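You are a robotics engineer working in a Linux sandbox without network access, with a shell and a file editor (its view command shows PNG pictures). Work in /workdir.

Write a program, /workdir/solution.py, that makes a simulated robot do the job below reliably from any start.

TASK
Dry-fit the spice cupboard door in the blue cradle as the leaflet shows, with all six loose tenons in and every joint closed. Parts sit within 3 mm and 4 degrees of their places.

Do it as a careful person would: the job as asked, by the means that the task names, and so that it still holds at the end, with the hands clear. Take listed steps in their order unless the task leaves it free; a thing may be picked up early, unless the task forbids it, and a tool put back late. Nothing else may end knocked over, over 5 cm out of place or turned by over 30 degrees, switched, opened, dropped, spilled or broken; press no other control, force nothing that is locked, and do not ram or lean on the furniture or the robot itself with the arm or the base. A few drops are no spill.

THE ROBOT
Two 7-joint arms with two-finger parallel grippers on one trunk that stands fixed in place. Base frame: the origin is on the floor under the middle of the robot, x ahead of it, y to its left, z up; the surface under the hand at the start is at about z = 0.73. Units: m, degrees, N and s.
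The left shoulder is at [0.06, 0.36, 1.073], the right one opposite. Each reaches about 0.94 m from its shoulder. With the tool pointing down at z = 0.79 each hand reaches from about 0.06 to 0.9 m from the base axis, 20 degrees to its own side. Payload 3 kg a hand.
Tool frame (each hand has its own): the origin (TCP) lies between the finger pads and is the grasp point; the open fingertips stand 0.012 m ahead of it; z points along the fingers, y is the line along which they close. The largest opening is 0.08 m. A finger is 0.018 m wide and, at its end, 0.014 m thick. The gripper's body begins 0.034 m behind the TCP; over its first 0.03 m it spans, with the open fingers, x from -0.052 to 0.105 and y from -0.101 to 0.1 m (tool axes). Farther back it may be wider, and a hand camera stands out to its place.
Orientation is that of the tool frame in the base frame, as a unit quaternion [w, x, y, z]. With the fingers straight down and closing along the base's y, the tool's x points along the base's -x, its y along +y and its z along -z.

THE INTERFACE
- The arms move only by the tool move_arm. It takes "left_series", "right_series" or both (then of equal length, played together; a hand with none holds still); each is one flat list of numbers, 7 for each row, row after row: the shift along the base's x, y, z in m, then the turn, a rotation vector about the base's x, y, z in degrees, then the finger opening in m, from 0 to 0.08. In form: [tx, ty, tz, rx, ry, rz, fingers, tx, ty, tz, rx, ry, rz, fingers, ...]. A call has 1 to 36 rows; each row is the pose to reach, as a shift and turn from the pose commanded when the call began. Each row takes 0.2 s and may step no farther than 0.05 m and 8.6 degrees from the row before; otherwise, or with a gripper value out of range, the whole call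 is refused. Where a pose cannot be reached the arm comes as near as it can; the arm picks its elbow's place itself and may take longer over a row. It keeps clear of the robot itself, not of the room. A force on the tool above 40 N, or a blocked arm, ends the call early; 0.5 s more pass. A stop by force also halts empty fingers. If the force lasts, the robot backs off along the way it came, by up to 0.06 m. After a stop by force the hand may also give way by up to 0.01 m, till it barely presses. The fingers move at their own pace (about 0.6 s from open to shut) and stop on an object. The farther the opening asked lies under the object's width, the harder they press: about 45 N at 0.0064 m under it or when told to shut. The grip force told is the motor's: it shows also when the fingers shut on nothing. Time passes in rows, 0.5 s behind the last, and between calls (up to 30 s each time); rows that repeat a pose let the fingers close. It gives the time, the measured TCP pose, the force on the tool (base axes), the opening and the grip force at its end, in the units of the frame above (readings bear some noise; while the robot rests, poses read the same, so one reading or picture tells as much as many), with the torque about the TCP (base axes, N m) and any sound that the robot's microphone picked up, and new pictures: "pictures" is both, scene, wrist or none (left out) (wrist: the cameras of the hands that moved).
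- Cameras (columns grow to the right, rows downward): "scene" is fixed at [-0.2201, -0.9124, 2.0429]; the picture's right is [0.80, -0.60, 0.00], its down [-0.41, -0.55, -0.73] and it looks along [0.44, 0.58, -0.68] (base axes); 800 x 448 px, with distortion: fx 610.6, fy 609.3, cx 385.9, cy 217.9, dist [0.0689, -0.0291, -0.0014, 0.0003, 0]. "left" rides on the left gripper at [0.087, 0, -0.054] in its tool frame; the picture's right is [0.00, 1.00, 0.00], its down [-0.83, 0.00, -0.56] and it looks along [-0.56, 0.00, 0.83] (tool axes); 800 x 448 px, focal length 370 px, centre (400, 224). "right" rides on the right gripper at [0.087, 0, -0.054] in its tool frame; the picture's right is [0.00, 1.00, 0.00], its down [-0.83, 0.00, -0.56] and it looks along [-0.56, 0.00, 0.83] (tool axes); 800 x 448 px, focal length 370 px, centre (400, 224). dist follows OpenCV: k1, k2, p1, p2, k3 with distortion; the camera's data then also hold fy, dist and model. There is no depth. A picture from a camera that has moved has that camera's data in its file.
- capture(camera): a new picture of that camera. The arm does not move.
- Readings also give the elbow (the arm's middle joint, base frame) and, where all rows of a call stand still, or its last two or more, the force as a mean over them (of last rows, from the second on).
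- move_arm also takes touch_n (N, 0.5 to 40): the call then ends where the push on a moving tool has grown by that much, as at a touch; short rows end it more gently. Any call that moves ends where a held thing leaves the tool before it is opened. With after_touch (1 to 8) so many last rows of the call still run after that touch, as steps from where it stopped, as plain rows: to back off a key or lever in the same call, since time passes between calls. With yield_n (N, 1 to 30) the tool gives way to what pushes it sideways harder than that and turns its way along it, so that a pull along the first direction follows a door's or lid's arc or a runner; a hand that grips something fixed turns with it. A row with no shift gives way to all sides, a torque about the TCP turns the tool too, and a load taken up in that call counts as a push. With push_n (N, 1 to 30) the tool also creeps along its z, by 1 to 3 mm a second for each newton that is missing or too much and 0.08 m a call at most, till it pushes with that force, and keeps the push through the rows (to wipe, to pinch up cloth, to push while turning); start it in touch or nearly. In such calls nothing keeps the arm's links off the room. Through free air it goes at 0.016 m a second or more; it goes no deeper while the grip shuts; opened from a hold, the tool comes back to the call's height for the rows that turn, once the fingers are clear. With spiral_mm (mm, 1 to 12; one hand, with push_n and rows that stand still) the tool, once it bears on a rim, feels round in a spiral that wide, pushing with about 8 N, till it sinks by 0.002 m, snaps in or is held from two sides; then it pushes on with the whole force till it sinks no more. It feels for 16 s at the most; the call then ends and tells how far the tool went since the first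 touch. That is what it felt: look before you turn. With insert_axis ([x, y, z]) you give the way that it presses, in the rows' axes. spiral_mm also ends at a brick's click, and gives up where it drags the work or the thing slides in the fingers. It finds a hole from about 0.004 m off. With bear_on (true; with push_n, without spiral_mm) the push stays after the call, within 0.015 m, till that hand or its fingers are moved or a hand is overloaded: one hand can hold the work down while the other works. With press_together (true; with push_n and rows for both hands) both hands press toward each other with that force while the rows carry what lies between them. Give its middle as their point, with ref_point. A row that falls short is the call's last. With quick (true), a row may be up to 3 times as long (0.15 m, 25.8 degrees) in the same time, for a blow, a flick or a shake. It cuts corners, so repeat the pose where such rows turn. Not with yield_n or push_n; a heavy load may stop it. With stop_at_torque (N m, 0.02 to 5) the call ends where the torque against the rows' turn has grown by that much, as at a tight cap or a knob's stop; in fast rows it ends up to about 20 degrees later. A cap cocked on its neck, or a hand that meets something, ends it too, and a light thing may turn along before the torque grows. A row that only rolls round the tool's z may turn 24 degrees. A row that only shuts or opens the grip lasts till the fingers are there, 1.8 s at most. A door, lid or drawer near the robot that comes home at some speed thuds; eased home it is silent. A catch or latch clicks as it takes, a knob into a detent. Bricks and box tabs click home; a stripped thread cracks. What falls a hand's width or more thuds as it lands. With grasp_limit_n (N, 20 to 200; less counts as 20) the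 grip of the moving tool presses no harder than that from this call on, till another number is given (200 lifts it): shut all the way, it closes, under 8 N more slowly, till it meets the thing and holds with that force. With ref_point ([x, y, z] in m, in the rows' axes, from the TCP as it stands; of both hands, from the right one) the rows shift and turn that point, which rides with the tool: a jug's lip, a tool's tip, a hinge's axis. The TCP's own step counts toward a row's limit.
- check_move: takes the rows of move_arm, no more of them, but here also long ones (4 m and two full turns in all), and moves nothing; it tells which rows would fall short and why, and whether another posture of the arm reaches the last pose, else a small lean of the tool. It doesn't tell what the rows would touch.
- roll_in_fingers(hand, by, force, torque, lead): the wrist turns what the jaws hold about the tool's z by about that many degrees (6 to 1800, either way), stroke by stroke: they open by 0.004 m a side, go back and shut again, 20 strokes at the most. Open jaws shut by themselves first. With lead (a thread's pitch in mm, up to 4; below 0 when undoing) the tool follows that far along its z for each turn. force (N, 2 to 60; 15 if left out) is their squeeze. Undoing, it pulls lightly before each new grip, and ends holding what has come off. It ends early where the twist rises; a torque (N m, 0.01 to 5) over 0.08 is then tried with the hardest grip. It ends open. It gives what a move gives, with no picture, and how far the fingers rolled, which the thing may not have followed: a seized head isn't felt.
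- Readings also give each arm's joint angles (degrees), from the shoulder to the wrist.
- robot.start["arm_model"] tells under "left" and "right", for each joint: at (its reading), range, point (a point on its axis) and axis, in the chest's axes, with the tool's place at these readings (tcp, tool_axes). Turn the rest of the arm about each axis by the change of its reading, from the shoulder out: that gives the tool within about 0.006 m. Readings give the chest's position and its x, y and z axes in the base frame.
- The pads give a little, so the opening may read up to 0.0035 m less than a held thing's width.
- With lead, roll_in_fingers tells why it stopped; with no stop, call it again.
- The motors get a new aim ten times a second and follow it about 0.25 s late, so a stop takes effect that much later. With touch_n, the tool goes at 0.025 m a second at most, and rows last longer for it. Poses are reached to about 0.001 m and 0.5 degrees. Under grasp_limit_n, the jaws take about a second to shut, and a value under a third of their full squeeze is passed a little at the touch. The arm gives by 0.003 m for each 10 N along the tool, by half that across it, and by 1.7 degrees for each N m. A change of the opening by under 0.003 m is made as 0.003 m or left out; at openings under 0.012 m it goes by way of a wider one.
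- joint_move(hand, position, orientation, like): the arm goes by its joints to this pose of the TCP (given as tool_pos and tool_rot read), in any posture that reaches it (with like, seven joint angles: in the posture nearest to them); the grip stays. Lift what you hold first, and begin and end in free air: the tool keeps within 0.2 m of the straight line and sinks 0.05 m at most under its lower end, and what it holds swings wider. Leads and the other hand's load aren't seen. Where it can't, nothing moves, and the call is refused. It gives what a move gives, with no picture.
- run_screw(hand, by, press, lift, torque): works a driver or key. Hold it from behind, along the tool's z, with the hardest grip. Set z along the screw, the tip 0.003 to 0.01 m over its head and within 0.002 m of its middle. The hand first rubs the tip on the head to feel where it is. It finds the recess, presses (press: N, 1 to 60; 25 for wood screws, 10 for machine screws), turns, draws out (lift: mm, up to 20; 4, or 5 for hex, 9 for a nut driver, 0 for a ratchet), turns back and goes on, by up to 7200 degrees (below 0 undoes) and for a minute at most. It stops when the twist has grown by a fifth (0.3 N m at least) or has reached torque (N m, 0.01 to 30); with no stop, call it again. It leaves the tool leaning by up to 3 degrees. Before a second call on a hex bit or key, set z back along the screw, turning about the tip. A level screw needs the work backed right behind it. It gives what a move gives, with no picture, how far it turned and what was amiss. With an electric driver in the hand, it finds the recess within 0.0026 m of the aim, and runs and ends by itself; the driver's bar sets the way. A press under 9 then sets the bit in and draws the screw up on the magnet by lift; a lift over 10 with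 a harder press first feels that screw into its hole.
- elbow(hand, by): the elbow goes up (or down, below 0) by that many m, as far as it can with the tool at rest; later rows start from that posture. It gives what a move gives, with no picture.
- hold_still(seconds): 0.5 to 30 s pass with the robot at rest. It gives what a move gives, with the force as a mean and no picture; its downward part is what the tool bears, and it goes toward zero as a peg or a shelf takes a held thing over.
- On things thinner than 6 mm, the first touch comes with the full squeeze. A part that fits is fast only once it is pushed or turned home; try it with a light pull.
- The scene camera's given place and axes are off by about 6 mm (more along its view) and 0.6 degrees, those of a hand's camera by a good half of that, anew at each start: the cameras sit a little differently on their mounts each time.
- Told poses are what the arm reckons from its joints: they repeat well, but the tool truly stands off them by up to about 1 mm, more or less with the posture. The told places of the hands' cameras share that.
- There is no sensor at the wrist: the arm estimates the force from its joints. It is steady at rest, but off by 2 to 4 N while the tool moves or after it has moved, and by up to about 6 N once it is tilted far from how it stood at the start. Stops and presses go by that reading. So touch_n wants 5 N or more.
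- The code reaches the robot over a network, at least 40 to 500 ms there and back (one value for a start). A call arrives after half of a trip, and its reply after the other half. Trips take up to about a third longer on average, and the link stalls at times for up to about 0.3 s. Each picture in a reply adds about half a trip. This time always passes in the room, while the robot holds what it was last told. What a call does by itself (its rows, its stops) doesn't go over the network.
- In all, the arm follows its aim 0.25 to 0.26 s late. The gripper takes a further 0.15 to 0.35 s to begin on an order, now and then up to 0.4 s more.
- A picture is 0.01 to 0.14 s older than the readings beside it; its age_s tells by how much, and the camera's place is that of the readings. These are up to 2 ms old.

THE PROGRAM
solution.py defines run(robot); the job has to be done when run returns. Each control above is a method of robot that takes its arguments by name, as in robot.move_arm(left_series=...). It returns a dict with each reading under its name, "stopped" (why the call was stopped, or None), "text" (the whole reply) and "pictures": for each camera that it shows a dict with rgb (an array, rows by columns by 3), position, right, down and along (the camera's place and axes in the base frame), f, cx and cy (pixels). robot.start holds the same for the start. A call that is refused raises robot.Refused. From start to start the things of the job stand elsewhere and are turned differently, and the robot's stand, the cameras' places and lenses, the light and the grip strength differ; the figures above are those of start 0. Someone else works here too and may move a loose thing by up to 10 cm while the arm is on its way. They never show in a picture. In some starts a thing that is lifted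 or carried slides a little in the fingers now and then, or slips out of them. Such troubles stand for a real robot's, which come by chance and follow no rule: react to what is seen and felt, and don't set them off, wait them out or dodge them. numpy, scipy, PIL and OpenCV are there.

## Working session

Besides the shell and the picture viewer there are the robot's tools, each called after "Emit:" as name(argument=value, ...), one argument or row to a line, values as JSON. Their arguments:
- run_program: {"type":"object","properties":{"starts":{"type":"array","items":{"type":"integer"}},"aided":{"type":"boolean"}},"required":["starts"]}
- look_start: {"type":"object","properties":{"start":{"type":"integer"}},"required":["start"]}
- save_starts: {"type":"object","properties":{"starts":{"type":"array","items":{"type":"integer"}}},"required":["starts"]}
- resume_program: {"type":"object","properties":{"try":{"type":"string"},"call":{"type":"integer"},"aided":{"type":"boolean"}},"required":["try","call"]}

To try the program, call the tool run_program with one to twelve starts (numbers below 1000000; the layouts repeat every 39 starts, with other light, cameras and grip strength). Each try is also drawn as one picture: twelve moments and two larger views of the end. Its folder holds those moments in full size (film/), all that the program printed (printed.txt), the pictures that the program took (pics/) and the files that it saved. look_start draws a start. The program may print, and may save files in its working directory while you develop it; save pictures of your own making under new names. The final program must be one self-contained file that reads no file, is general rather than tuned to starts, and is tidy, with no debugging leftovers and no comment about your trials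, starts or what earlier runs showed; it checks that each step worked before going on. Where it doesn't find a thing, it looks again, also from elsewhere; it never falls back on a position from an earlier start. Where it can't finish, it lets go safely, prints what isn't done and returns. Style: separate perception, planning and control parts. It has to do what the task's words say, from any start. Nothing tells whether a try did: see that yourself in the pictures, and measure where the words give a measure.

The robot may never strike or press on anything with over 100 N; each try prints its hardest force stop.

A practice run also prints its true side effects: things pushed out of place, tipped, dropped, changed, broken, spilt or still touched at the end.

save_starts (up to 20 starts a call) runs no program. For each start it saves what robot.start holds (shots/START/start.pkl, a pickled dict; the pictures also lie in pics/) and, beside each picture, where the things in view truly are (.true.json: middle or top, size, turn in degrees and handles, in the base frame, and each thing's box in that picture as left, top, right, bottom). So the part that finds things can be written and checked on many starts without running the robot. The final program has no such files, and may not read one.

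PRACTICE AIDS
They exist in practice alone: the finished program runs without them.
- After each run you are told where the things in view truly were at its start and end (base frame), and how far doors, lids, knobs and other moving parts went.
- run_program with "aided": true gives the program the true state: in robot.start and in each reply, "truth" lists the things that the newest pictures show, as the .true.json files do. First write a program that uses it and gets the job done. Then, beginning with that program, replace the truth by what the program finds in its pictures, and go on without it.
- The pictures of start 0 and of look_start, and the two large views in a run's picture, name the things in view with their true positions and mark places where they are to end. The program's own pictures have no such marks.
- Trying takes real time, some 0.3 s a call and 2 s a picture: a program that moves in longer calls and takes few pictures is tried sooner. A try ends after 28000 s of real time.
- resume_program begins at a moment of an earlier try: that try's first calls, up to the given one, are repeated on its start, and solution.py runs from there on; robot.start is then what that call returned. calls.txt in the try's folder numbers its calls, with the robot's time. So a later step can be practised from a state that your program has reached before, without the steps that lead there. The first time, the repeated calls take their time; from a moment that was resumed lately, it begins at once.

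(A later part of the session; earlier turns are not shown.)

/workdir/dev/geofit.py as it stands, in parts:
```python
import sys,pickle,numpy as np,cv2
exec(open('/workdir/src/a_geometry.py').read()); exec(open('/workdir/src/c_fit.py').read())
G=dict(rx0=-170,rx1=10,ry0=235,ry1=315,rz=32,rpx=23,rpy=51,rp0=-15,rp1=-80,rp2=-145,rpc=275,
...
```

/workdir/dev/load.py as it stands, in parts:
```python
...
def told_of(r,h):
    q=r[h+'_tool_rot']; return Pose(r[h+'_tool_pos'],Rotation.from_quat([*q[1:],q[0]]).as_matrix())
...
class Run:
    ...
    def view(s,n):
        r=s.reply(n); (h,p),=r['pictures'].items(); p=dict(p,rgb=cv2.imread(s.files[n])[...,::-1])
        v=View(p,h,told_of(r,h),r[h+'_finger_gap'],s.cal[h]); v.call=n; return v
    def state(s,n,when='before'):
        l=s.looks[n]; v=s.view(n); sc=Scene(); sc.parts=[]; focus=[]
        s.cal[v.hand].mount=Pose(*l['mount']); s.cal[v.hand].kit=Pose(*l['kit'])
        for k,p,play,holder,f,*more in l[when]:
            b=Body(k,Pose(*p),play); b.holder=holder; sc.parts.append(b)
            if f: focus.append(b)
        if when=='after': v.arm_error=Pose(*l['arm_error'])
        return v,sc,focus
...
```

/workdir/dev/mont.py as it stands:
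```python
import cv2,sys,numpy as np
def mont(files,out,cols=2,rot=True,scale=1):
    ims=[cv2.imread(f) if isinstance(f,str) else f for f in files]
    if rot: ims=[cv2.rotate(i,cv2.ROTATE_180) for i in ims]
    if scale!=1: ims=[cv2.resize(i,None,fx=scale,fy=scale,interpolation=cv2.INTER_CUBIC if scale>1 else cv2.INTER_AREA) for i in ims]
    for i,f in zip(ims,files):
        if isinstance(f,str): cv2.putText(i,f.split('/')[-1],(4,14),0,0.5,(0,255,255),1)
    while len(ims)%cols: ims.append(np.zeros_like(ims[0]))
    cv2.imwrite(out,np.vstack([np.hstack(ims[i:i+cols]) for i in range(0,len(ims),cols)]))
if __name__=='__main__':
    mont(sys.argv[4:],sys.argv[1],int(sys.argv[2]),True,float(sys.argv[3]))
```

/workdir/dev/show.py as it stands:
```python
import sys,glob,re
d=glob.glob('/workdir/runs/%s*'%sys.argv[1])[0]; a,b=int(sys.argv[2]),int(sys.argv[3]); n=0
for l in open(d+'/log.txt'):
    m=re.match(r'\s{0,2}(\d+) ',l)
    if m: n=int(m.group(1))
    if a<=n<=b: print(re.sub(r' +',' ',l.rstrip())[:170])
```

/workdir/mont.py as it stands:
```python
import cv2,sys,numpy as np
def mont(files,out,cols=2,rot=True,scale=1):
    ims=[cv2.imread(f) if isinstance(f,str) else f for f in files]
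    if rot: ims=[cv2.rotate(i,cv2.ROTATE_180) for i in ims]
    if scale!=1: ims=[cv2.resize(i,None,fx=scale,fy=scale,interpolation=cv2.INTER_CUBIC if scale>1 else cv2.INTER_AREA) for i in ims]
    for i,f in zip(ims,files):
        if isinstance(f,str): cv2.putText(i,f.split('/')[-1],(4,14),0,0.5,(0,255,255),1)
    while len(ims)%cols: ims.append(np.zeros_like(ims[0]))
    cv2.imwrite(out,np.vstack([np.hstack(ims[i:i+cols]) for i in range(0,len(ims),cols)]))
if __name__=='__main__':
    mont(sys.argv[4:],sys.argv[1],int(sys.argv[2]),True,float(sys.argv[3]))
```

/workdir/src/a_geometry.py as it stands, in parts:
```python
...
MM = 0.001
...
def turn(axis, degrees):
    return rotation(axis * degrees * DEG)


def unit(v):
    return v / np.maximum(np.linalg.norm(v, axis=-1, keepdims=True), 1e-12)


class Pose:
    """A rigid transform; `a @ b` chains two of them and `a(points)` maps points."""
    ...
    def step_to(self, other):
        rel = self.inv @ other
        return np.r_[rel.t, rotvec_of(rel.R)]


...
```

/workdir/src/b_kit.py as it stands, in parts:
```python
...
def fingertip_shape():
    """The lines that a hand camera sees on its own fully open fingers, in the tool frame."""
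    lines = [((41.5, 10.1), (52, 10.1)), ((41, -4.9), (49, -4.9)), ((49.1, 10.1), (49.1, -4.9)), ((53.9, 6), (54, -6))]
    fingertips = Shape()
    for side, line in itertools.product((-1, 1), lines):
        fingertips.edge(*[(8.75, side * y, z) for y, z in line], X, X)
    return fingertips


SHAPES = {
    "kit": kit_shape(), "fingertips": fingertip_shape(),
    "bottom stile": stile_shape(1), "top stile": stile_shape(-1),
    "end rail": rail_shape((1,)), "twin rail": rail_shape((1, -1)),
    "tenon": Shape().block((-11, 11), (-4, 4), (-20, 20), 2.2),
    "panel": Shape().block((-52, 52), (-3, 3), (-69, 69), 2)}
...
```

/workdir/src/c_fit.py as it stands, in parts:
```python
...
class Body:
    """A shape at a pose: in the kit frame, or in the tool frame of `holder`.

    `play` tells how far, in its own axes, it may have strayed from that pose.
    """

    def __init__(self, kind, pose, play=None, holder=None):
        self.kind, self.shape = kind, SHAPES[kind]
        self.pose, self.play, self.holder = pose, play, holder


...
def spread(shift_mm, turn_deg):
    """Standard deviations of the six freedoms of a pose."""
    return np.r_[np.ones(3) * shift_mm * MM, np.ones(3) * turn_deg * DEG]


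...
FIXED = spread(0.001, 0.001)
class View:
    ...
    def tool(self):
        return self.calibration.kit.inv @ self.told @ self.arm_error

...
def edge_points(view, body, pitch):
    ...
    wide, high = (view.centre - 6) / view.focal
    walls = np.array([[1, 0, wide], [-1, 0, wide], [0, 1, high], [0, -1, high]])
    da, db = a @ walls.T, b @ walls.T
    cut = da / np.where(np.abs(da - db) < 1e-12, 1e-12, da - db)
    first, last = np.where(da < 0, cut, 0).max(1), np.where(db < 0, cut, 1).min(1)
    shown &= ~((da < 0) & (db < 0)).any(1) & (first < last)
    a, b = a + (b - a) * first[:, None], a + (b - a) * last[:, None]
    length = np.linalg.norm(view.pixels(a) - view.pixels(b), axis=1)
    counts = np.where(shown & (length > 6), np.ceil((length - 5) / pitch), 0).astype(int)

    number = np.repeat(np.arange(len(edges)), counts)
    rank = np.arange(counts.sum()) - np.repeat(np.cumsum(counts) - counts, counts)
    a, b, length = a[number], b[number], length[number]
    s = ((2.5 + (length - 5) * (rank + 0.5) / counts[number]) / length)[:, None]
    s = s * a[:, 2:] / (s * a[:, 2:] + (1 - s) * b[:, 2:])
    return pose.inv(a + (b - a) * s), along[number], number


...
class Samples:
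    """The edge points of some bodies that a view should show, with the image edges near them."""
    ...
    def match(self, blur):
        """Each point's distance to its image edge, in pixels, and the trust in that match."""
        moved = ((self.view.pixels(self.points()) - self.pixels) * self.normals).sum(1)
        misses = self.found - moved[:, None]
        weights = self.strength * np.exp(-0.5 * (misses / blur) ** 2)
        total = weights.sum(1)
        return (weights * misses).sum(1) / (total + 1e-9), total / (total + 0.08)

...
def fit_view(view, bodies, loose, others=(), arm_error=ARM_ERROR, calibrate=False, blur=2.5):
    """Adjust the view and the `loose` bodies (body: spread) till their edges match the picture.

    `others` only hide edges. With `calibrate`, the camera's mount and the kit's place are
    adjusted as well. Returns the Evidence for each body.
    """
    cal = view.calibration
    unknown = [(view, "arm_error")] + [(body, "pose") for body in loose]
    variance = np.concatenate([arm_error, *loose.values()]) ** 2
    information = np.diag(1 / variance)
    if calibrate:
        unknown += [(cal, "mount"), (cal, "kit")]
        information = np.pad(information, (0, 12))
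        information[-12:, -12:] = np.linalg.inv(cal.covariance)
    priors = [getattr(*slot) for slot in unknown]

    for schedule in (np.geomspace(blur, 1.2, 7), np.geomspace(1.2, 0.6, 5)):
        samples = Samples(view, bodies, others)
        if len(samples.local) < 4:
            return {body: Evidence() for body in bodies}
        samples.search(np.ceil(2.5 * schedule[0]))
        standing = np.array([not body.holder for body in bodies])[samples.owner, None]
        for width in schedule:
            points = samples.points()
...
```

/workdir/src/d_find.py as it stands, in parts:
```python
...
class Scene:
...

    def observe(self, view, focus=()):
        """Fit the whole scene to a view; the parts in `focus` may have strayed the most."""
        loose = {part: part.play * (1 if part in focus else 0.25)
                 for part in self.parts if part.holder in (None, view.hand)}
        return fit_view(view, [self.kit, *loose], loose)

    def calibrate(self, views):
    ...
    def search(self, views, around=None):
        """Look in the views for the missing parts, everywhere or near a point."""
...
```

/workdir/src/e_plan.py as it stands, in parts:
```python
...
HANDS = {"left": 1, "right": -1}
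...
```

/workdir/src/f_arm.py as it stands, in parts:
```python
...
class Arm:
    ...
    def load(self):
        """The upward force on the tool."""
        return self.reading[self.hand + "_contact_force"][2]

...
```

```bash
cd /workdir && python3 dev/show.py 012_start39 0 135 | head -150; ls runs/012_start39
```

```text
 15 calibrated left 6 views 5531/0.89 mount [-2.1 2.6 -2.4 -0.2 0.3 -0.5] kit [685.2 60.1 737. ] [-0.1 0.1 0. ] arm mean [ 0.7 0. -0.1] sd [0.6 0.5 0.5]
 26 calibrated right 5 views 4870/0.91 mount [ 1. 3.3 3.2 0.1 0.1 -0.2] kit [685.3 60.6 737.6] [0.1 0.1 0. ] arm mean [ 0.6 -0. -0.1] sd [0.8 0.2 0.3]
 26 search 5s [('twin rail', [-172.0, 361.0, 63.0], 121, 0), ('end rail', [-246.0, -60.0, 62.0], -150, 0), ('end rail', [109.0, 110.0, 62.0], 50, 0)] missing [] leaflet [
 27 === bottom stile at [-190. -0.] -> bottom stile [0. 0.] by left grasp [180. 0. 0.] [0. 0. 8.5] open 42 cost 0.0 clock 72.3 real 60
 29 look l tcp[-190.4 -0.1 79.8] arm[ 0.2 -0.6 -0.1] kit 351/0.88
 bottom stile 439/0.98 at[-190.8 -0. 27. ] moved[ 0. 0.8 0.4 0. -0. 0.2] err[-0.8 -0. 1. ] yaw+0 tilt0
 31 look l tcp[-191.2 1.1 35.8] arm[ 1.2 -0.7 0. ] kit 111/0.99
 bottom stile 445/0.93 at[-190.9 1.1 26.9] moved[ 1.1 0. -0. 0. 0. 0.1] err[-0.9 1.1 0.9] yaw+0 tilt0
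 33 grip 0 gap 19.9 force 27.0
 35 !! stopped in row 3 (left hand): the held thing left the tool; the commanded pose is now the measured one None ['stopped in row 3 (left hand): the held thing left the
 35 MISHAP the left arm was stopped: stopped in row 3 (left hand): the held thing left the tool; the commanded pose is now the measured one
 47 search 9s [('bottom stile', [-190.0, 1.0, 27.0], 90, 0)] missing [] leaflet [179. 128. -9.] 2.5
 47 === bottom stile at [-189.7 1.2] -> bottom stile [0. 0.] by left grasp [180. 0. 0.] [0. 0. 8.5] open 42 cost 0.0 clock 116.1 real 108
 49 look l tcp[-190.6 1.7 80.1] arm[ 0.3 -0.7 0.1] kit 360/0.88
 bottom stile 439/0.99 at[-190.4 1.3 26.9] moved[ 0.1 0.7 0.3 0. -0. 0.1] err[-0.4 0.3 0.9] yaw+0 tilt0
 51 look l tcp[-190.7 2.9 35.3] arm[ 1.3 -1. -0.1] kit 113/0.99
 bottom stile 447/0.94 at[-190.5 2.7 26.9] moved[1.4 0.1 0. 0. 0. 0. ] err[-0.5 1.7 0.9] yaw+0 tilt0
 53 grip 0 gap 19.9 force 27.0
 56 look l tcp[ 0.4 1.6 91.6] arm[ 1.3 0.5 -0.1] kit 400/0.95
 HELD bottom stile 447/0.98 at[ 0.4 1.4 83.3] moved[ 0.1 0. 0. 0.5 0.1 -0. ] err[0.4 1.4 1.3] yaw-0 tilt0
 58 look l tcp[-0.4 -0.6 71.9] arm[ 0.8 0.2 -0.3] kit 322/0.98
 HELD bottom stile 445/0.98 at[-0.5 -0.6 63.6] moved[0.1 0.1 0.1 0.3 0. 0. ] err[-0.5 0.4 0.6] yaw-0 tilt0
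 59 push 17.5 -> 17.8 off [0.2 0.4] F[-0.7, 0.9, -2.0] at [0. 0.]
 60 push -3.0 -> 1.2 off [-0.2 -0.2] F[-2.8, 3.0, 6.4] at [0. 0.]
 61 push 0.7 -> 1.2 off [-0.2 -0.2] F[0.0, 1.1, 0.7] at [0. 0.]
 62 grip 32 gap 32.0 force 0.0
 64 grip 0 gap 0.0 force 20.9
 65 push -3.0 -> 2.2 off [ 0.6 -0.1] F[-4.8, 3.2, 9.5] at [-0.1 0.2]
 66 push 1.7 -> 2.3 off [ 0.6 -0.1] F[-1.3, 1.1, 2.9] at [-0.1 0.2]
 67 PRESSED bottom stile proud 2.2
 69 look l tcp[ 0.2 -0.2 97.9] arm[ 0.8 0.2 -0.4] kit 562/0.88
 bottom stile 440/1.00 at[ 0.4 -0.5 34.7] moved[-0.5 -0.4 0.2 0. 0. 0. ] err[0.4 0.5 0.7] yaw+0 tilt0
 69 === tenon at [-180. -245.] -> lower left tenon [ 0. 141.] by left grasp [180. -10. 0.] [ 0. 0. 17.1] open 30 cost 0.4 clock 158.8 real 158
 71 look l tcp[-179.2 -243.9 87. ] arm[ 1. 0.1 -1.2] kit 593/0.87
 tenon 22/1.00 at[-180.2 -245.6 24. ] moved[-0.6 0.2 0. 0.4 -0.1 -2.2] err[-0.2 -0.6 0. ] yaw-2 tilt0
 73 grip 0 gap 7.4 force 27.4
 77 look l tcp[ 0.7 141.5 118.8] arm[0.8 0.4 0.3] kit 749/0.72
 HELD tenon 55/0.93 at[ 0.5 142.2 101.4] moved[ 1. 0.1 0.1 0. 0.4 -0.6] err[-0.5 0.2 0.4] yaw-1 tilt1
 bottom stile 184/0.82 at[ 0.4 -0.8 34.8] moved[-0.2 -0.1 0. 0.3 -0. -0. ] err[0.4 0.2 0.8] yaw+0 tilt0
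 79 look l tcp[ 0.5 139.9 99.6] arm[0.9 0.3 0.1] kit 696/0.79
 HELD tenon 36/1.00 at[ 0.4 141. 82.5] moved[ 0.3 0.1 0.2 0.2 0.5 -0.4] err[-0.6 1. 0.5] yaw-1 tilt0
 bottom stile 159/0.93 at[ 0.6 -0.6 34.8] moved[ 0.2 -0.1 0.1 -0.1 -0. 0. ] err[0.6 0.4 0.8] yaw+0 tilt0
 80 push 14.5 -> 14.5 off [0.1 0.1] F[-0.2, 1.8, -1.0] at [ 0.6 139.1]
 81 push 2.0 -> 6.0 off [0.1 0. ] F[-3.2, 0.6, 8.0] at [ 0.6 139.1]
 82 push 5.0 -> 6.0 off [0.1 0. ] F[-1.1, 0.3, 2.1] at [ 0.6 139.1]
 83 grip 20 gap 20.3 force 0.0
 85 grip 0 gap 0.0 force 19.1
 86 push -3.0 -> 4.4 off [ 1.2 -0.1] F[-1.8, 1.2, 12.8] at [ 0.7 132.1]
 87 push -13.0 -> 1.4 off [ 2. -0.4] F[-5.7, 1.7, 24.8] at [ 0.7 132.1]
 88 push -16.7 -> 1.3 off [ 2.1 -0.5] F[-8.8, 2.5, 33.1] at [ 0.7 132.1]
 89 push 0.8 -> 2.1 off [0.9 0.2] F[0.0, 0.6, 3.0] at [ 0.7 132.1]
 90 PRESSED lower left tenon proud 1.3
 92 look l tcp[ 0.5 139. 127.8] arm[1. 0.4 0.3] kit 824/0.74
 tenon 17/1.00 at[ 0.6 139.6 56.6] moved[-0.9 -0.1 0.6 0.7 -0.8 0. ] err[ 0.6 -0.4 0.6] yaw+0 tilt2
 bottom stile 274/0.99 at[ 0.1 -0.6 34.8] moved[-0.1 0.4 -0. 0.1 -0. -0.1] err[0.1 0.4 0.8] yaw-0 tilt0
 92 === tenon at [-180.1 -292. ] -> lower middle tenon [0. 0.] by left grasp [180. 0. 0.] [ 0. 0. 15.7] open 30 cost 0.0 clock 193.9 real 207
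 94 look l tcp[-180.3 -291.2 85.5] arm[ 0.4 0.1 -1. ] kit 731/0.88
 tenon 23/0.96 at[-180.2 -292. 24. ] moved[ 0.1 0.1 -0. 0.3 0. -0.3] err[-0.2 0. -0. ] yaw-0 tilt0
 96 grip 0 gap 7.4 force 27.0
 99 look l tcp[ 0.5 1.1 117.6] arm[ 1.2 0.3 -0.3] kit 504/0.91
 HELD tenon 27/0.96 at[ 0.5 0.6 102.6] moved[-0.5 -0. 0.3 0. 0. -0.3] err[-0.5 0.6 0.6] yaw-0 tilt1
 bottom stile 306/0.99 at[ 0.1 -0.2 34.9] moved[0.4 0. 0.1 0. 0. 0.1] err[0.1 0.8 0.9] yaw+0 tilt0
101 look l tcp[ 0.1 -0.1 96.9] arm[ 0.8 0.1 -0.5] kit 453/0.91
 HELD tenon 37/1.00 at[ 0. -0.3 82.2] moved[ 0.3 0.1 0.4 0.2 -0.2 -0.3] err[0. 0.7 1.2] yaw-0 tilt1
 bottom stile 316/0.98 at[ 0. -0.4 35.1] moved[-0.2 0.1 0.1 -0. 0. -0.1] err[0. 0.6 1.1] yaw-0 tilt0
102 push 14.5 -> 14.2 off [0. 0.1] F[-1.0, 1.3, -0.2] at [ 0.2 -0.2]
103 push 2.0 -> 5.7 off [ 0.5 -0.3] F[-4.2, 2.1, 7.8] at [ 0.2 -0.2]
104 push 4.7 -> 5.7 off [ 0.5 -0.3] F[-2.0, 0.8, 2.3] at [ 0.2 -0.2]
105 grip 20 gap 20.3 force 0.1
107 grip 0 gap 0.0 force 18.6
108 push -3.0 -> 5.1 off [ 1.7 -0.7] F[-2.2, 2.0, 13.1] at [ 0.1 -0.4]
109 push -13.0 -> 2.2 off [ 2.8 -1. ] F[-5.7, 4.5, 24.3] at [ 0.1 -0.4]
110 push -16.8 -> 2.1 off [ 2.8 -1. ] F[-6.6, 4.5, 31.2] at [ 0.1 -0.4]
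111 push 1.6 -> 2.4 off [ 0.7 -0. ] F[-0.1, 1.4, 1.1] at [ 0.1 -0.4]
112 PRESSED lower middle tenon proud 2.1
114 look l tcp[ 0.2 0. 125.7] arm[ 0.8 0.3 -0.2] kit 639/0.90
 tenon 16/1.00 at[ 0.4 -1.3 56.5] moved[-0.8 -0.2 0.5 1.2 -0.9 0. ] err[-0.6 -0.3 0.5] yaw+0 tilt2
 bottom stile 395/0.99 at[ 0. -0.2 35.2] moved[ 0.2 -0. 0.1 -0. 0. 0.1] err[0. 0.8 1.2] yaw+0 tilt0
114 === tenon at [-124.8 -245. ] -> lower right tenon [ 0. -141.] by left grasp [180. -10. 0.] [ 0. 0. 17.1] open 30 cost 0.4 clock 228.1 real 258
116 look l tcp[-124.2 -244.1 86.5] arm[ 0.5 0.5 -0.4] kit 768/0.85
 tenon 20/0.90 at[-125.1 -245.4 24. ] moved[-0.3 0.2 0. 0.7 -0.1 -1.4] err[-0.1 -0.4 0. ] yaw-1 tilt0
118 grip 0 gap 7.4 force 26.8
121 look l tcp[ 0.5 -140.1 119.2] arm[ 1.1 0.1 -0.3] kit 1023/0.85
 HELD tenon 54/0.94 at[ 0.5 -140.1 102.6] moved[ 0.3 0. 0.3 0. 0.6 -0.7] err[-0.5 -0.1 0.6] yaw-1 tilt0
 bottom stile 216/1.00 at[-0. -0.5 35.2] moved[-0.2 0. 0. 0. 0. -0. ] err[-0. 0.5 1.2] yaw+0 tilt0
123 look l tcp[ 0.5 -141.4 98.8] arm[ 0.9 0.1 -0.4] kit 1050/0.84
 HELD tenon 64/0.91 at[ 0.4 -140.9 82.3] moved[ 0.3 0. 0.1 -0. 0.6 -0.2] err[-0.6 0.1 0.3] yaw-0 tilt1
 bottom stile 283/0.98 at[ 0.1 -0.4 35.3] moved[ 0.1 -0.2 0.1 0. 0. -0. ] err[0.1 0.6 1.3] yaw+0 tilt0
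124 push 14.5 -> 14.9 off [-0.3 -0.3] F[-1.2, 0.1, -0.9] at [ 0.5 -142. ]
125 push 2.0 -> 7.9 off [ 0.3 -0.3] F[-2.5, 2.0, 8.0] at [ 0.5 -142. ]
126 push 6.9 -> 7.1 off [ 0.3 -0.7] F[-1.5, 1.7, -0.3] at [ 0.5 -142. ]
127 grip 20 gap 20.3 force 0.1
129 grip 0 gap 0.0 force 18.9
130 push -3.0 -> 6.3 off [ 1.9 -0.5] F[-3.5, 2.0, 12.2] at [ 0.6 -149. ]
131 push -13.0 -> 5.9 off [ 2.4 -0.7] F[-7.9, 6.3, 28.3] at [ 0.6 -149. ]
132 push -14.7 -> 5.6 off [ 2.5 -0.8] F[-8.7, 6.8, 30.0] at [ 0.6 -149. ]
133 push 5.1 -> 4.8 off [ 0.4 -0.4] F[0.0, 1.3, -0.6] at [ 0.6 -149. ]
134 PRESSED lower right tenon proud 5.6
calls.txt
film
film.png
log.pkl
log.txt
pics
printed.txt
solution.py
```

View /workdir/start0/pics/000_scene.png

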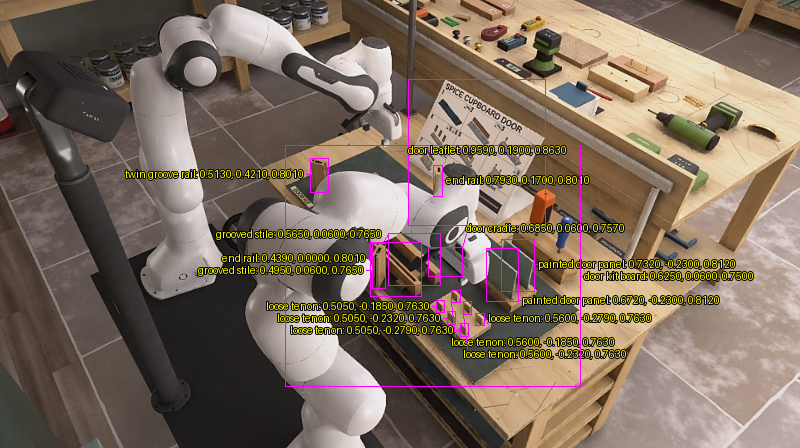

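```bash
cd /workdir && cat > dev/compl.py <<'EOF'
exec(open('/workdir/dev/load.py').read())
for name in sys.argv[1:]:
    r=Run(name); st=r.log['start']; aim={h:told_of(st,h) for h in HANDS}
    import re
    lines=[l for l in open(r.dir+'/log.txt') if ' push ' in l]
    for l in lines:
        m=re.match(r'\s*(\d+)\s+push (\S+) -> (\S+) off \[(.*?)\] F\[(.*?)\]',l); n=int(m[1]); lev,h=float(m[2]),float(m[3]); off=np.array(m[4].split(),float); F=np.array(m[5].split(','),float)
        if h-lev<9: continue
        nm,kw,rep=r.log['calls'][n-1]; hand='left' if 'left_series' in kw else 'right'
        p=np.array(rep[hand+'_tool_pos'])-(0.06,0.36*HANDS[hand],1.073); o=unit(p[:2]); t=np.array([-o[1],o[0]])
        print(n,hand[0],'r %.2f z %.2f'%(np.linalg.norm(p[:2]),p[2]),'dz %.1f out %.1f tan %.1f'%(h-lev,off@o,off@t),'Fz %.0f Fout %.1f Ftan %.1f'%(F[2],F[:2]@o,F[:2]@t),'T',np.round(rep[hand+'_torque'],2))
EOF
python3 dev/compl.py 012_start97 012_start39
```

```text
72 l r 0.61 z -0.24 dz 10.3 out 1.4 tan 0.6 Fz 20 Fout -5.9 Ftan 1.3 T [-0.15 -0.27 -0.15]
73 l r 0.61 z -0.24 dz 16.4 out 2.5 tan 0.6 Fz 28 Fout -8.8 Ftan 1.6 T [-0.15 -0.16 -0.17]
74 l r 0.61 z -0.24 dz 14.4 out 1.9 tan 0.3 Fz 25 Fout -7.7 Ftan -0.5 T [ 0.03 -0.2  -0.05]
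75 l r 0.61 z -0.25 dz 16.8 out 2.1 tan 0.2 Fz 32 Fout -10.8 Ftan -0.4 T [ 0.08 -0.16  0.03]
96 l r 0.68 z -0.25 dz 15.0 out 1.0 tan 0.0 Fz 26 Fout -8.7 Ftan 1.4 T [ 0.03 -0.03  0.12]
97 l r 0.68 z -0.25 dz 17.2 out 1.3 tan 0.1 Fz 30 Fout -10.6 Ftan 1.5 T [-0.03  0.01  0.13]
152 l r 0.76 z -0.24 dz 15.2 out 1.9 tan 0.2 Fz 23 Fout -7.6 Ftan 0.2 T [-0.14  0.    0.03]
153 l r 0.76 z -0.24 dz 17.9 out 2.0 tan 0.1 Fz 27 Fout -9.1 Ftan 0.1 T [-0.07  0.06  0.05]
204 r r 0.62 z -0.14 dz 9.5 out 1.0 tan -0.7 Fz 21 Fout -2.4 Ftan 1.3 T [0.   0.15 0.06]
249 l r 0.68 z -0.14 dz 10.3 out 0.8 tan 0.5 Fz 16 Fout -3.6 Ftan 2.4 T [-0.2   0.11  0.05]
273 l r 0.61 z -0.14 dz 9.3 out 1.7 tan 0.8 Fz 17 Fout -2.9 Ftan 1.9 T [0.03 0.08 0.09]
388 r r 0.78 z -0.12 dz 14.9 out 2.0 tan -0.7 Fz 25 Fout -3.0 Ftan -1.2 T [ 0.09 -0.11 -0.17]
389 r r 0.78 z -0.12 dz 19.6 out 2.2 tan -0.8 Fz 31 Fout -3.7 Ftan -2.0 T [ 0.03 -0.05 -0.17]
404 r r 0.69 z -0.12 dz 9.9 out 1.2 tan 0.3 Fz 20 Fout -2.9 Ftan -1.3 T [-0.06  0.09 -0.12]
409 r r 0.69 z -0.11 dz 9.4 out 1.5 tan 1.3 Fz 19 Fout -0.3 Ftan 1.9 T [-0.05 -0.1  -0.22]
410 r r 0.69 z -0.12 dz 13.6 out 2.3 tan 0.2 Fz 27 Fout -2.8 Ftan 1.0 T [-0.14 -0.22 -0.17]
411 r r 0.69 z -0.12 dz 17.5 out 2.7 tan -0.1 Fz 32 Fout -3.7 Ftan 0.5 T [-0.2  -0.2  -0.28]
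87 l r 0.65 z -0.25 dz 14.4 out 2.0 tan 0.1 Fz 25 Fout -5.9 Ftan 0.2 T [-0.08  0.1   0.04]
88 l r 0.65 z -0.25 dz 18.0 out 2.2 tan 0.1 Fz 33 Fout -9.1 Ftan 0.1 T [-0.02  0.12  0.05]
109 l r 0.70 z -0.25 dz 15.2 out 3.0 tan 0.3 Fz 24 Fout -7.1 Ftan 1.6 T [ 0.02  0.09 -0.01]
110 l r 0.70 z -0.25 dz 18.9 out 3.0 tan 0.3 Fz 31 Fout -7.9 Ftan 1.2 T [0.03 0.11 0.  ]
130 l r 0.77 z -0.24 dz 9.3 out 1.8 tan 0.7 Fz 12 Fout -4.0 Ftan -0.4 T [0.   0.03 0.05]
131 l r 0.77 z -0.24 dz 18.9 out 2.4 tan 0.8 Fz 28 Fout -10.1 Ftan 0.5 T [0.15 0.1  0.06]
132 l r 0.77 z -0.24 dz 20.3 out 2.5 tan 0.8 Fz 30 Fout -11.0 Ftan 0.5 T [0.17 0.1  0.08]
158 l r 0.65 z -0.14 dz 10.1 out 1.2 tan 0.6 Fz 18 Fout -2.5 Ftan 0.7 T [-0.02  0.04  0.07]
182 l r 0.70 z -0.14 dz 11.6 out 1.9 tan 1.0 Fz 20 Fout -5.1 Ftan 2.3 T [-0.17  0.13 -0.14]
209 r r 0.69 z -0.14 dz 10.0 out 1.2 tan 0.2 Fz 16 Fout -1.4 Ftan 1.4 T [-0.34  0.05  0.13]
```

```bash
cd /workdir && grep -n -E "HELD|MISHAP|===" runs/012_start39/log.txt | sed -E 's/ +/ /g' | cut -c1-160 | tail -22; grep -n -E "HELD" runs/012_start97/log.txt | sed -E 's/ +/ /g' | cut -c1-160
```

```text
41: HELD tenon 36/1.00 at[ 0.4 141. 82.5] moved[ 0.3 0.1 0.2 0.2 0.5 -0.4] err[-0.6 1. 0.5] yaw-1 tilt0
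56: 92 === tenon at [-180.1 -292. ] -> lower middle tenon [0. 0.] by left grasp [180. 0. 0.] [ 0. 0. 15.7] open 30 cost 0.0 clock 193.9 real 207
61: HELD tenon 27/0.96 at[ 0.5 0.6 102.6] moved[-0.5 -0. 0.3 0. 0. -0.3] err[-0.5 0.6 0.6] yaw-0 tilt1
64: HELD tenon 37/1.00 at[ 0. -0.3 82.2] moved[ 0.3 0.1 0.4 0.2 -0.2 -0.3] err[0. 0.7 1.2] yaw-0 tilt1
79:114 === tenon at [-124.8 -245. ] -> lower right tenon [ 0. -141.] by left grasp [180. -10. 0.] [ 0. 0. 17.1] open 30 cost 0.4 clock 228.1 real 258
84: HELD tenon 54/0.94 at[ 0.5 -140.1 102.6] moved[ 0.3 0. 0.3 0. 0.6 -0.7] err[-0.5 -0.1 0.6] yaw-1 tilt0
87: HELD tenon 64/0.91 at[ 0.4 -140.9 82.3] moved[ 0.3 0. 0.1 -0. 0.6 -0.2] err[-0.6 0.1 0.3] yaw-0 tilt1
102:136 === end rail at [108.7 109.9] -> left rail [ 0. 141.] by left grasp [0. 0. 0.] [ 0. 0. 48.5] open 42 cost 0.3 clock 259.3 real 299
109: HELD end rail 208/0.93 at[ 0.2 140.2 164.1] moved[-0.2 0.3 0.4 0.1 -0.3 0.3] err[-0.8 0.2 1.1] yaw+0 tilt0
112: HELD end rail 211/0.94 at[ -0.2 140.5 143.2] moved[ 0. 0. -0. 0. 0. 0.1] err[-0.2 -0.5 1.2] yaw-0 tilt0
127:162 === twin rail at [-172. 361.5] -> middle rail [0. 0.] by left grasp [180. 0. 0.] [ 0. 0. 48.5] open 42 cost 0.0 clock 298.9 real 354
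134: HELD twin rail 330/0.90 at[ -0.1 1.7 165.6] moved[ 0.3 -0. 0.5 0.1 0.4 -0.1] err[-1.1 0.7 1.6] yaw+0 tilt0
137: HELD twin rail 327/0.89 at[ -0.4 0.7 143.5] moved[-0. -0. 0. -0. 0. 0.] err[-0.4 0.7 1.5] yaw+0 tilt0
152:187 === end rail at [-247.4 -60.1] -> right rail [ 0. -141.] by right grasp [0. 0. 0.] [ 0. 0. 48.5] open 42 cost 0.6 clock 337.7 real 409
159: HELD end rail 207/0.90 at[ 1.4 -141.2 163.9] moved[ 0.2 -0.2 -0.1 -0. 0.3 -0.1] err[-0.6 -0.2 0.9] yaw-0 tilt0
162: HELD end rail 210/0.90 at[ 0.7 -141.3 143.2] moved[ 0. -0. -0. 0. 0. -0.1] err[-0.3 -0.3 1.2] yaw-0 tilt0
177:213 === panel at [ -13.1 -290.5] -> left panel [ 0. 70.5] by right grasp [ 0. -20. 0.] [ 0. 0. 57.4] open 28 cost 3.0 clock 377.6 real 468
182: HELD panel 177/0.90 at[ -0.8 68.5 278.1] moved[-0.2 0.4 0.6 0.2 -0.2 0.3] err[-0.8 -1.5 2.1] yaw+0 tilt0
186: HELD panel 169/0.88 at[ -0.1 70.7 256.2] moved[-0.4 -0. 0.3 -0.1 -0.2 -0. ] err[-1.1 -1.3 2.2] yaw+0 tilt0
202:234 === panel at [ 47.3 -289.7] -> right panel [ 0. -70.5] by right grasp [0. 0. 0.] [ 0. 0. 55.] open 28 cost 0.0 clock 410.5 real 520
207: HELD panel 130/0.58 at[ -0.2 -70.2 276.4] moved[-0.1 0.4 -0.8 -0.6 -4.2 0.7] err[-2.2 0.8 15.4] yaw+1 tilt0
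212:243 MISHAP the right hand doesn't get to its place
11: HELD bottom stile 445/0.99 at[ 0.2 1.4 83.3] moved[ 0.2 0.1 0.1 0.5 0.1 -0. ] err[-0.8 0.4 1.3] yaw-0 tilt0
13: HELD bottom stile 439/1.00 at[-0.5 -0.2 63.4] moved[ 0. 0.1 0. 0.4 -0. 0. ] err[-0.5 -0.2 1.4] yaw-0 tilt1
29: HELD tenon 28/0.93 at[ 0.6 144.2 101.2] moved[ 2.5 0.4 0.1 0.4 -1.8 0.1] err[-0.4 2.2 3.2] yaw+0 tilt1
32: HELD tenon 34/0.88 at[ 1.1 140.5 81.4] moved[-0.3 0.1 -0.8 0.8 4.1 -0. ] err[0.1 2.5 2.4] yaw+0 tilt2
57: HELD tenon 34/0.97 at[ 0.3 1.4 102.5] moved[ 0. 0.1 0.2 -0. 0. -0.6] err[-0.7 1.4 1.5] yaw-1 tilt0
60: HELD tenon 38/1.00 at[-0.1 -0.5 81.4] moved[ 0.1 0.1 0. 0.1 0.6 -0.4] err[-0.1 0.5 0.4] yaw-1 tilt0
89: HELD tenon 55/0.95 at[ 0.7 -139.4 101.3] moved[ 0.1 -0. 0.5 0. 0.9 -0.7] err[-0.3 -0.4 0.3] yaw-1 tilt0
92: HELD tenon 67/0.96 at[ 1. -141.3 82.8] moved[ 0.3 0.1 0.1 0.1 0.4 -0. ] err[-0. -0.3 -0.2] yaw-0 tilt0
116: HELD end rail 209/0.97 at[ 0.6 -141.5 164.2] moved[-0.1 -0.1 0.2 -0. -0.1 -0.1] err[-0.4 -0.5 1.2] yaw+0 tilt0
119: HELD end rail 209/0.93 at[ 0.7 -141.1 143.2] moved[ 0.3 0. -0.2 0. 0.4 0. ] err[-0.3 -0.1 1.2] yaw+0 tilt0
141: HELD twin rail 319/0.93 at[ -0.1 -1.6 164.2] moved[0.5 0. 0.4 0.2 0.4 0.1] err[-1.1 0.4 2.2] yaw+0 tilt0
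144: HELD twin rail 319/0.90 at[ -0.3 -4.7 143.5] moved[ 0. -0. -0. -0. -0. 0.] err[-1.3 0.3 1.5] yaw+0 tilt0
157: HELD twin rail 319/0.92 at[ 0.1 -3.5 163.3] moved[ 0.3 0.1 0.1 0.1 -0.3 0. ] err[-0.9 0.5 2.3] yaw+0 tilt0
160: HELD twin rail 322/0.89 at[ 0.3 -4. 143.7] moved[ 0.1 -0. 0. -0. -0. 0. ] err[-0.7 -0. 1.7] yaw+0 tilt0
188: HELD end rail 201/0.96 at[ -0.5 138.7 163.6] moved[-0.1 0.2 0. -0.1 0.4 0.5] err[-0.5 -0.3 1.6] yaw+1 tilt0
191: HELD end rail 206/0.92 at[ 0.8 140.8 143.3] moved[ 0. -0. -0. 0. -0. -0.1] err[-0.2 -0.2 1.3] yaw+0 tilt0
213: HELD panel 128/0.89 at[ -0.9 66.9 277. ] moved[-0.4 0.9 0.2 0.6 1.4 0.4] err[-1.9 -2.1 1. ] yaw-0 tilt0
218: HELD panel 138/0.84 at[ -0.2 68.2 256.4] moved[-0.2 -0.1 0.2 -0.1 0.1 0. ] err[-2.2 -2.8 1.4] yaw+0 tilt1
240: HELD panel 161/0.84 at[ -1. -70.7 277. ] moved[0.8 0.7 0.2 0.4 0.1 0.5] err[-2. 0.3 1. ] yaw+1 tilt0
245: HELD panel 129/0.93 at[ 0.3 -72.9 256. ] moved[-1. 0. 0.2 0.1 0.4 -0.2] err[-1.7 -0.9 1. ] yaw+1 tilt0
269: HELD tenon 81/0.84 at[ 0.9 138.1 227.4] moved[-1.3 0.2 -0. -0. -0.6 0.9] err[-1.1 -0.9 3.4] yaw+1 tilt1
273: HELD tenon 69/0.81 at[ 0.5 140.7 205.7] moved[ 0.7 -0.1 -1. 0.2 -0.7 0.2] err[-0.5 -0.3 2.7] yaw+1 tilt0
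295: HELD tenon 82/0.94 at[ 0.8 -3.1 227.1] moved[-1. 0.1 -0.2 0. -0.4 1.1] err[-1.2 -1.1 1.1] yaw+1 tilt0
299: HELD tenon 75/0.96 at[ 0.9 -1.6 207.3] moved[ 0.2 0. -0. -0. -0.2 0.4] err[-1.1 -0.6 1.3] yaw+1 tilt0
```

```bash
cd /workdir && python3 - <<'EOF'
import re
def sub(f, old, new, count=1):
    s=open(f).read(); assert s.count(old)>=1, (f, old); open(f,'w').write(s.replace(old,new,count))
b='src/b_kit.py'; c='src/c_fit.py'; d='src/d_find.py'
sub(b,'''    lines = [((41.5, 10.1), (52, 10.1)), ((41, -4.9), (49, -4.9)), ((49.1, 10.1), (49.1, -4.9)), ((53.9, 6), (54, -6))]''',
      '''    lines = [((41.5, 8.1), (52, 8.1)), ((41, -6.9), (49, -6.9)), ((49.1, 8.1), (49.1, -6.9)), ((53.9, 4), (54, -8))]''')
sub(b,'(8.75, side * y, z)','(9.45, side * y, z)')
sub(c,'''    `play` tells how far, in its own axes, it may have strayed from that pose.
    """

    def __init__(self, kind, pose, play=None, holder=None):
        self.kind, self.shape = kind, SHAPES[kind]
        self.pose, self.play, self.holder = pose, play, holder
''','''    `play` tells how far, in its own axes, a touch may shift it, and `doubt` how far it may be off now.
    """

    def __init__(self, kind, pose, play=None, holder=None):
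        self.kind, self.shape = kind, SHAPES[kind]
        self.put(pose, play, holder)

    def put(self, pose, play, holder=None):
        self.pose, self.play, self.doubt, self.holder = pose, play, play, holder

    def unsettle(self, share=1.0):
        self.doubt = np.maximum(self.doubt, share * self.play)
''')
sub(c,'''    counts = np.where(shown & (length > 6), np.ceil((length - 5) / pitch), 0).astype(int)
''','''    margin = np.where(radii > 0, 0, 2.5)
    counts = np.where(shown & (length > 2 * margin + 1), np.ceil((length - 2 * margin) / pitch), 0).astype(int)
''')
sub(c,'''    a, b, length = a[number], b[number], length[number]
    s = ((2.5 + (length - 5) * (rank + 0.5) / counts[number]) / length)[:, None]
''','''    a, b, length, margin = a[number], b[number], length[number], margin[number]
    s = ((margin + (length - 2 * margin) * (rank + 0.5) / counts[number]) / length)[:, None]
''')
sub(c,'''    if calibrate:
        cal.covariance = covariance[-12:, -12:]

''','''    if calibrate:
        cal.covariance = covariance[-12:, -12:]
    for body, doubt in zip(loose, np.sqrt(np.diag(covariance)).reshape(-1, 6)[1:]):
        body.doubt = np.maximum(doubt, 0.25 * body.play)

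''')
sub(d,'''    def observe(self, view, focus=()):
        """Fit the whole scene to a view; the parts in `focus` may have strayed the most."""
        loose = {part: part.play * (1 if part in focus else 0.25)
                 for part in self.parts if part.holder in (None, view.hand)}
        return fit_view(view, [self.kit, *loose], loose)
''','''    def observe(self, view):
        """Fit the whole scene to a view; returns the evidence for each body."""
        loose = {part: part.doubt for part in self.parts if part.holder in (None, view.hand)}
        return fit_view(view, [self.kit, *loose], loose)
''')
EOF
cat >> src/d_find.py <<'EOF'


def agreement(view, body, others=()):
    """How much better than by chance a body's edges match a picture as it stands."""
    samples = Samples(view, [body], others)
    if len(samples.local) < 4:
        return 0.0
    samples.search(3)
    misses, trust = samples.match(1.0)
    return (trust * np.exp(-0.5 * (misses / 1.2) ** 2) - 0.5).sum()


def follow_slide(view, part):
    """Find a held part that may have slid down or swung in the fingers."""
    down, reach = unit(-view.tool.R[2] * (1, 0, 1)), 0.016 if part.kind == "tenon" else 0.028
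    trials = [Body(part.kind, Pose(down * slide, turn(Y, swing)) @ part.pose, part.play, part.holder)
              for slide in np.arange(0, reach, MM) for swing in (0, -1.5, 1.5, -3, 3, -6, 6, -10, 10)]
    trials = trials[:1] + sorted(trials[1:], key=lambda trial: -agreement(view, trial))[:5]
    scores = []
    for trial in trials:
        fit_view(view, [trial], {trial: trial.play}, arm_error=FIXED)
        scores.append(agreement(view, trial))
    return trials, scores
EOF
cat > dev/slidetest.py <<'EOF'
exec(open('/workdir/dev/load.py').read())
for name in sys.argv[1:]:
    r=Run(name)
    for n,l in r.looks.items():
        if not any(h for k,p,play,h,*f in l['before']): continue
        v,sc,focus=r.state(n); part=[p for p in sc.parts if p.holder][0]
        # move the mount as the new fingertip outline does
        t0=time.time(); trials,scores=follow_slide(v,part); b=int(np.argmax(scores))
        f=lambda t:(part.pose.step_to(t.pose)/spread(1,1))[[0,2,4]]
        print(n,part.kind[:5],'stay %.0f'%scores[0],f(trials[0]),'best %.0f'%scores[b],f(trials[b]) if b else '','%.1fs'%(time.time()-t0))
EOF
python3 dev/slidetest.py 012_start39 012_start97
```

```text
56 botto stay 148 [0.13 0.03 0.09] best 149 [-0.03 -0.09 -0.01] 0.6s
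58 botto stay 152 [0.08 0.06 0.02] best 152 [-0.09 -0.06 -0.08] 0.7s
77 tenon stay 27 [0.99 0.05 0.4 ] best 27 [ 0.92  0.07 -0.54] 0.2s
79 tenon stay 28 [0.14 0.01 0.52] best 28 [0.24 0.01 1.45] 0.2s
99 tenon stay 21 [-0.46  0.48 -0.33] best 21  0.2s
101 tenon stay 25 [0.2  0.09 0.32] best 26 [-0.67 -0.44 -2.24] 0.2s
121 tenon stay 26 [0.24 0.28 0.69] best 27 [ 0.09  0.33 -1.36] 0.2s
123 tenon stay 26 [0.31 0.1  0.63] best 27 [0.48 0.09 2.4 ] 0.2s
147 end r stay 69 [-0.21  0.42 -0.34] best 70 [-0.13  0.3  -0.28] 0.4s
149 end r stay 70 [ 0.05 -0.04  0.02] best 70 [ 0.13 -0.16  0.08] 0.4s
171 twin  stay 107 [0.31 0.5  0.36] best 107 [0.26 0.41 0.31] 0.5s
173 twin  stay 109 [-0.02  0.01  0.01] best 110 [-0.1  -0.1  -0.04] 0.5s
198 end r stay 77 [ 0.24 -0.07  0.34] best 78 [ 0.22 -0.07  0.34] 0.4s
200 end r stay 77 [ 0.02 -0.04  0.02] best 78 [ 0.   -0.03  0.03] 0.4s
220 panel stay 57 [-0.5   0.64 -0.24] best 61 [-1.88  0.68  0.06] 0.4s
222 panel stay 61 [-0.87  0.25 -0.07] best 62 [-2.13 -0.32  0.76] 0.4s
241 panel stay 3 [-4.59 -0.33 -1.61] best 46 [ -3.12 -13.07   0.75] 0.3s
38 botto stay 161 [0.22 0.09 0.08] best 162 [ 0.04 -0.05 -0.03] 0.6s
40 botto stay 163 [ 0.04  0.05 -0.01] best 163 [-0.16 -0.1  -0.13] 0.6s
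59 tenon stay 21 [ 2.42 -1.1   1.32] best 21 [ 0.71 -2.43 -0.22] 0.2s
61 tenon stay 21 [-0.56 -0.96  4.3 ] best 24 [-1.06 -1.68  5.41] 0.2s
86 tenon stay 21 [-0.01  0.17  0.17] best 21 [0.12 0.36 0.57] 0.2s
88 tenon stay 21 [-0.02 -0.05  0.43] best 21 [0.1  0.01 1.09] 0.2s
142 tenon stay 24 [0.18 0.56 0.97] best 26 [0.07 0.4  2.87] 0.2s
144 tenon stay 28 [0.33 0.11 0.42] best 28 [0.29 0.03 1.4 ] 0.2s
193 end r stay 75 [-0.06  0.23 -0.13] best 76 [-0.04  0.18 -0.09] 0.4s
195 end r stay 76 [ 0.25 -0.17  0.43] best 77 [ 0.01 -0.04  0.02] 0.4s
218 twin  stay 109 [0.51 0.42 0.43] best 110 [0.44 0.32 0.37] 0.5s
220 twin  stay 104 [-0.   -0.02 -0.03] best 107 [-0.41 -0.41 -0.47] 0.5s
232 twin  stay 114 [ 0.34  0.12 -0.34] best 114 [ 0.36  0.12 -0.34] 0.5s
234 twin  stay 106 [ 0.04 -0.01 -0.05] best 108 [-0.04 -0.14 -0.14] 0.5s
262 end r stay 69 [-0.08  0.03  0.37] best 69 [-0.1   0.04  0.37] 0.4s
264 end r stay 69 [ 0.06 -0.04 -0.02] best 69 [ 0.13 -0.17  0.05] 0.4s
309 panel stay 55 [1.61 0.2  0.41] best 58 [0.06 0.16 1.42] 0.4s
311 panel stay 59 [-1.35  0.14  0.74] best 64 [-2.3   0.15  1.32] 0.4s
330 panel stay 47 [1.27 0.18 0.04] best 47  0.4s
332 panel stay 50 [ 0.29  0.14 -0.2 ] best 58 [-1.68  0.09  1.16] 0.4s
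378 tenon stay 20 [-1.27 -0.14 -0.54] best 28 [-0.69 -2.43  1.71] 0.2s
380 tenon stay 20 [ 0.97 -1.04 -0.9 ] best 29 [ 0.46 -2.5   0.5 ] 0.2s
400 tenon stay 33 [-0.94 -0.24 -0.47] best 33 [-0.99 -0.17  0.27] 0.2s
402 tenon stay 32 [ 0.25 -0.11 -0.22] best 33 [ 0.21 -0.04  0.54] 0.2s
```

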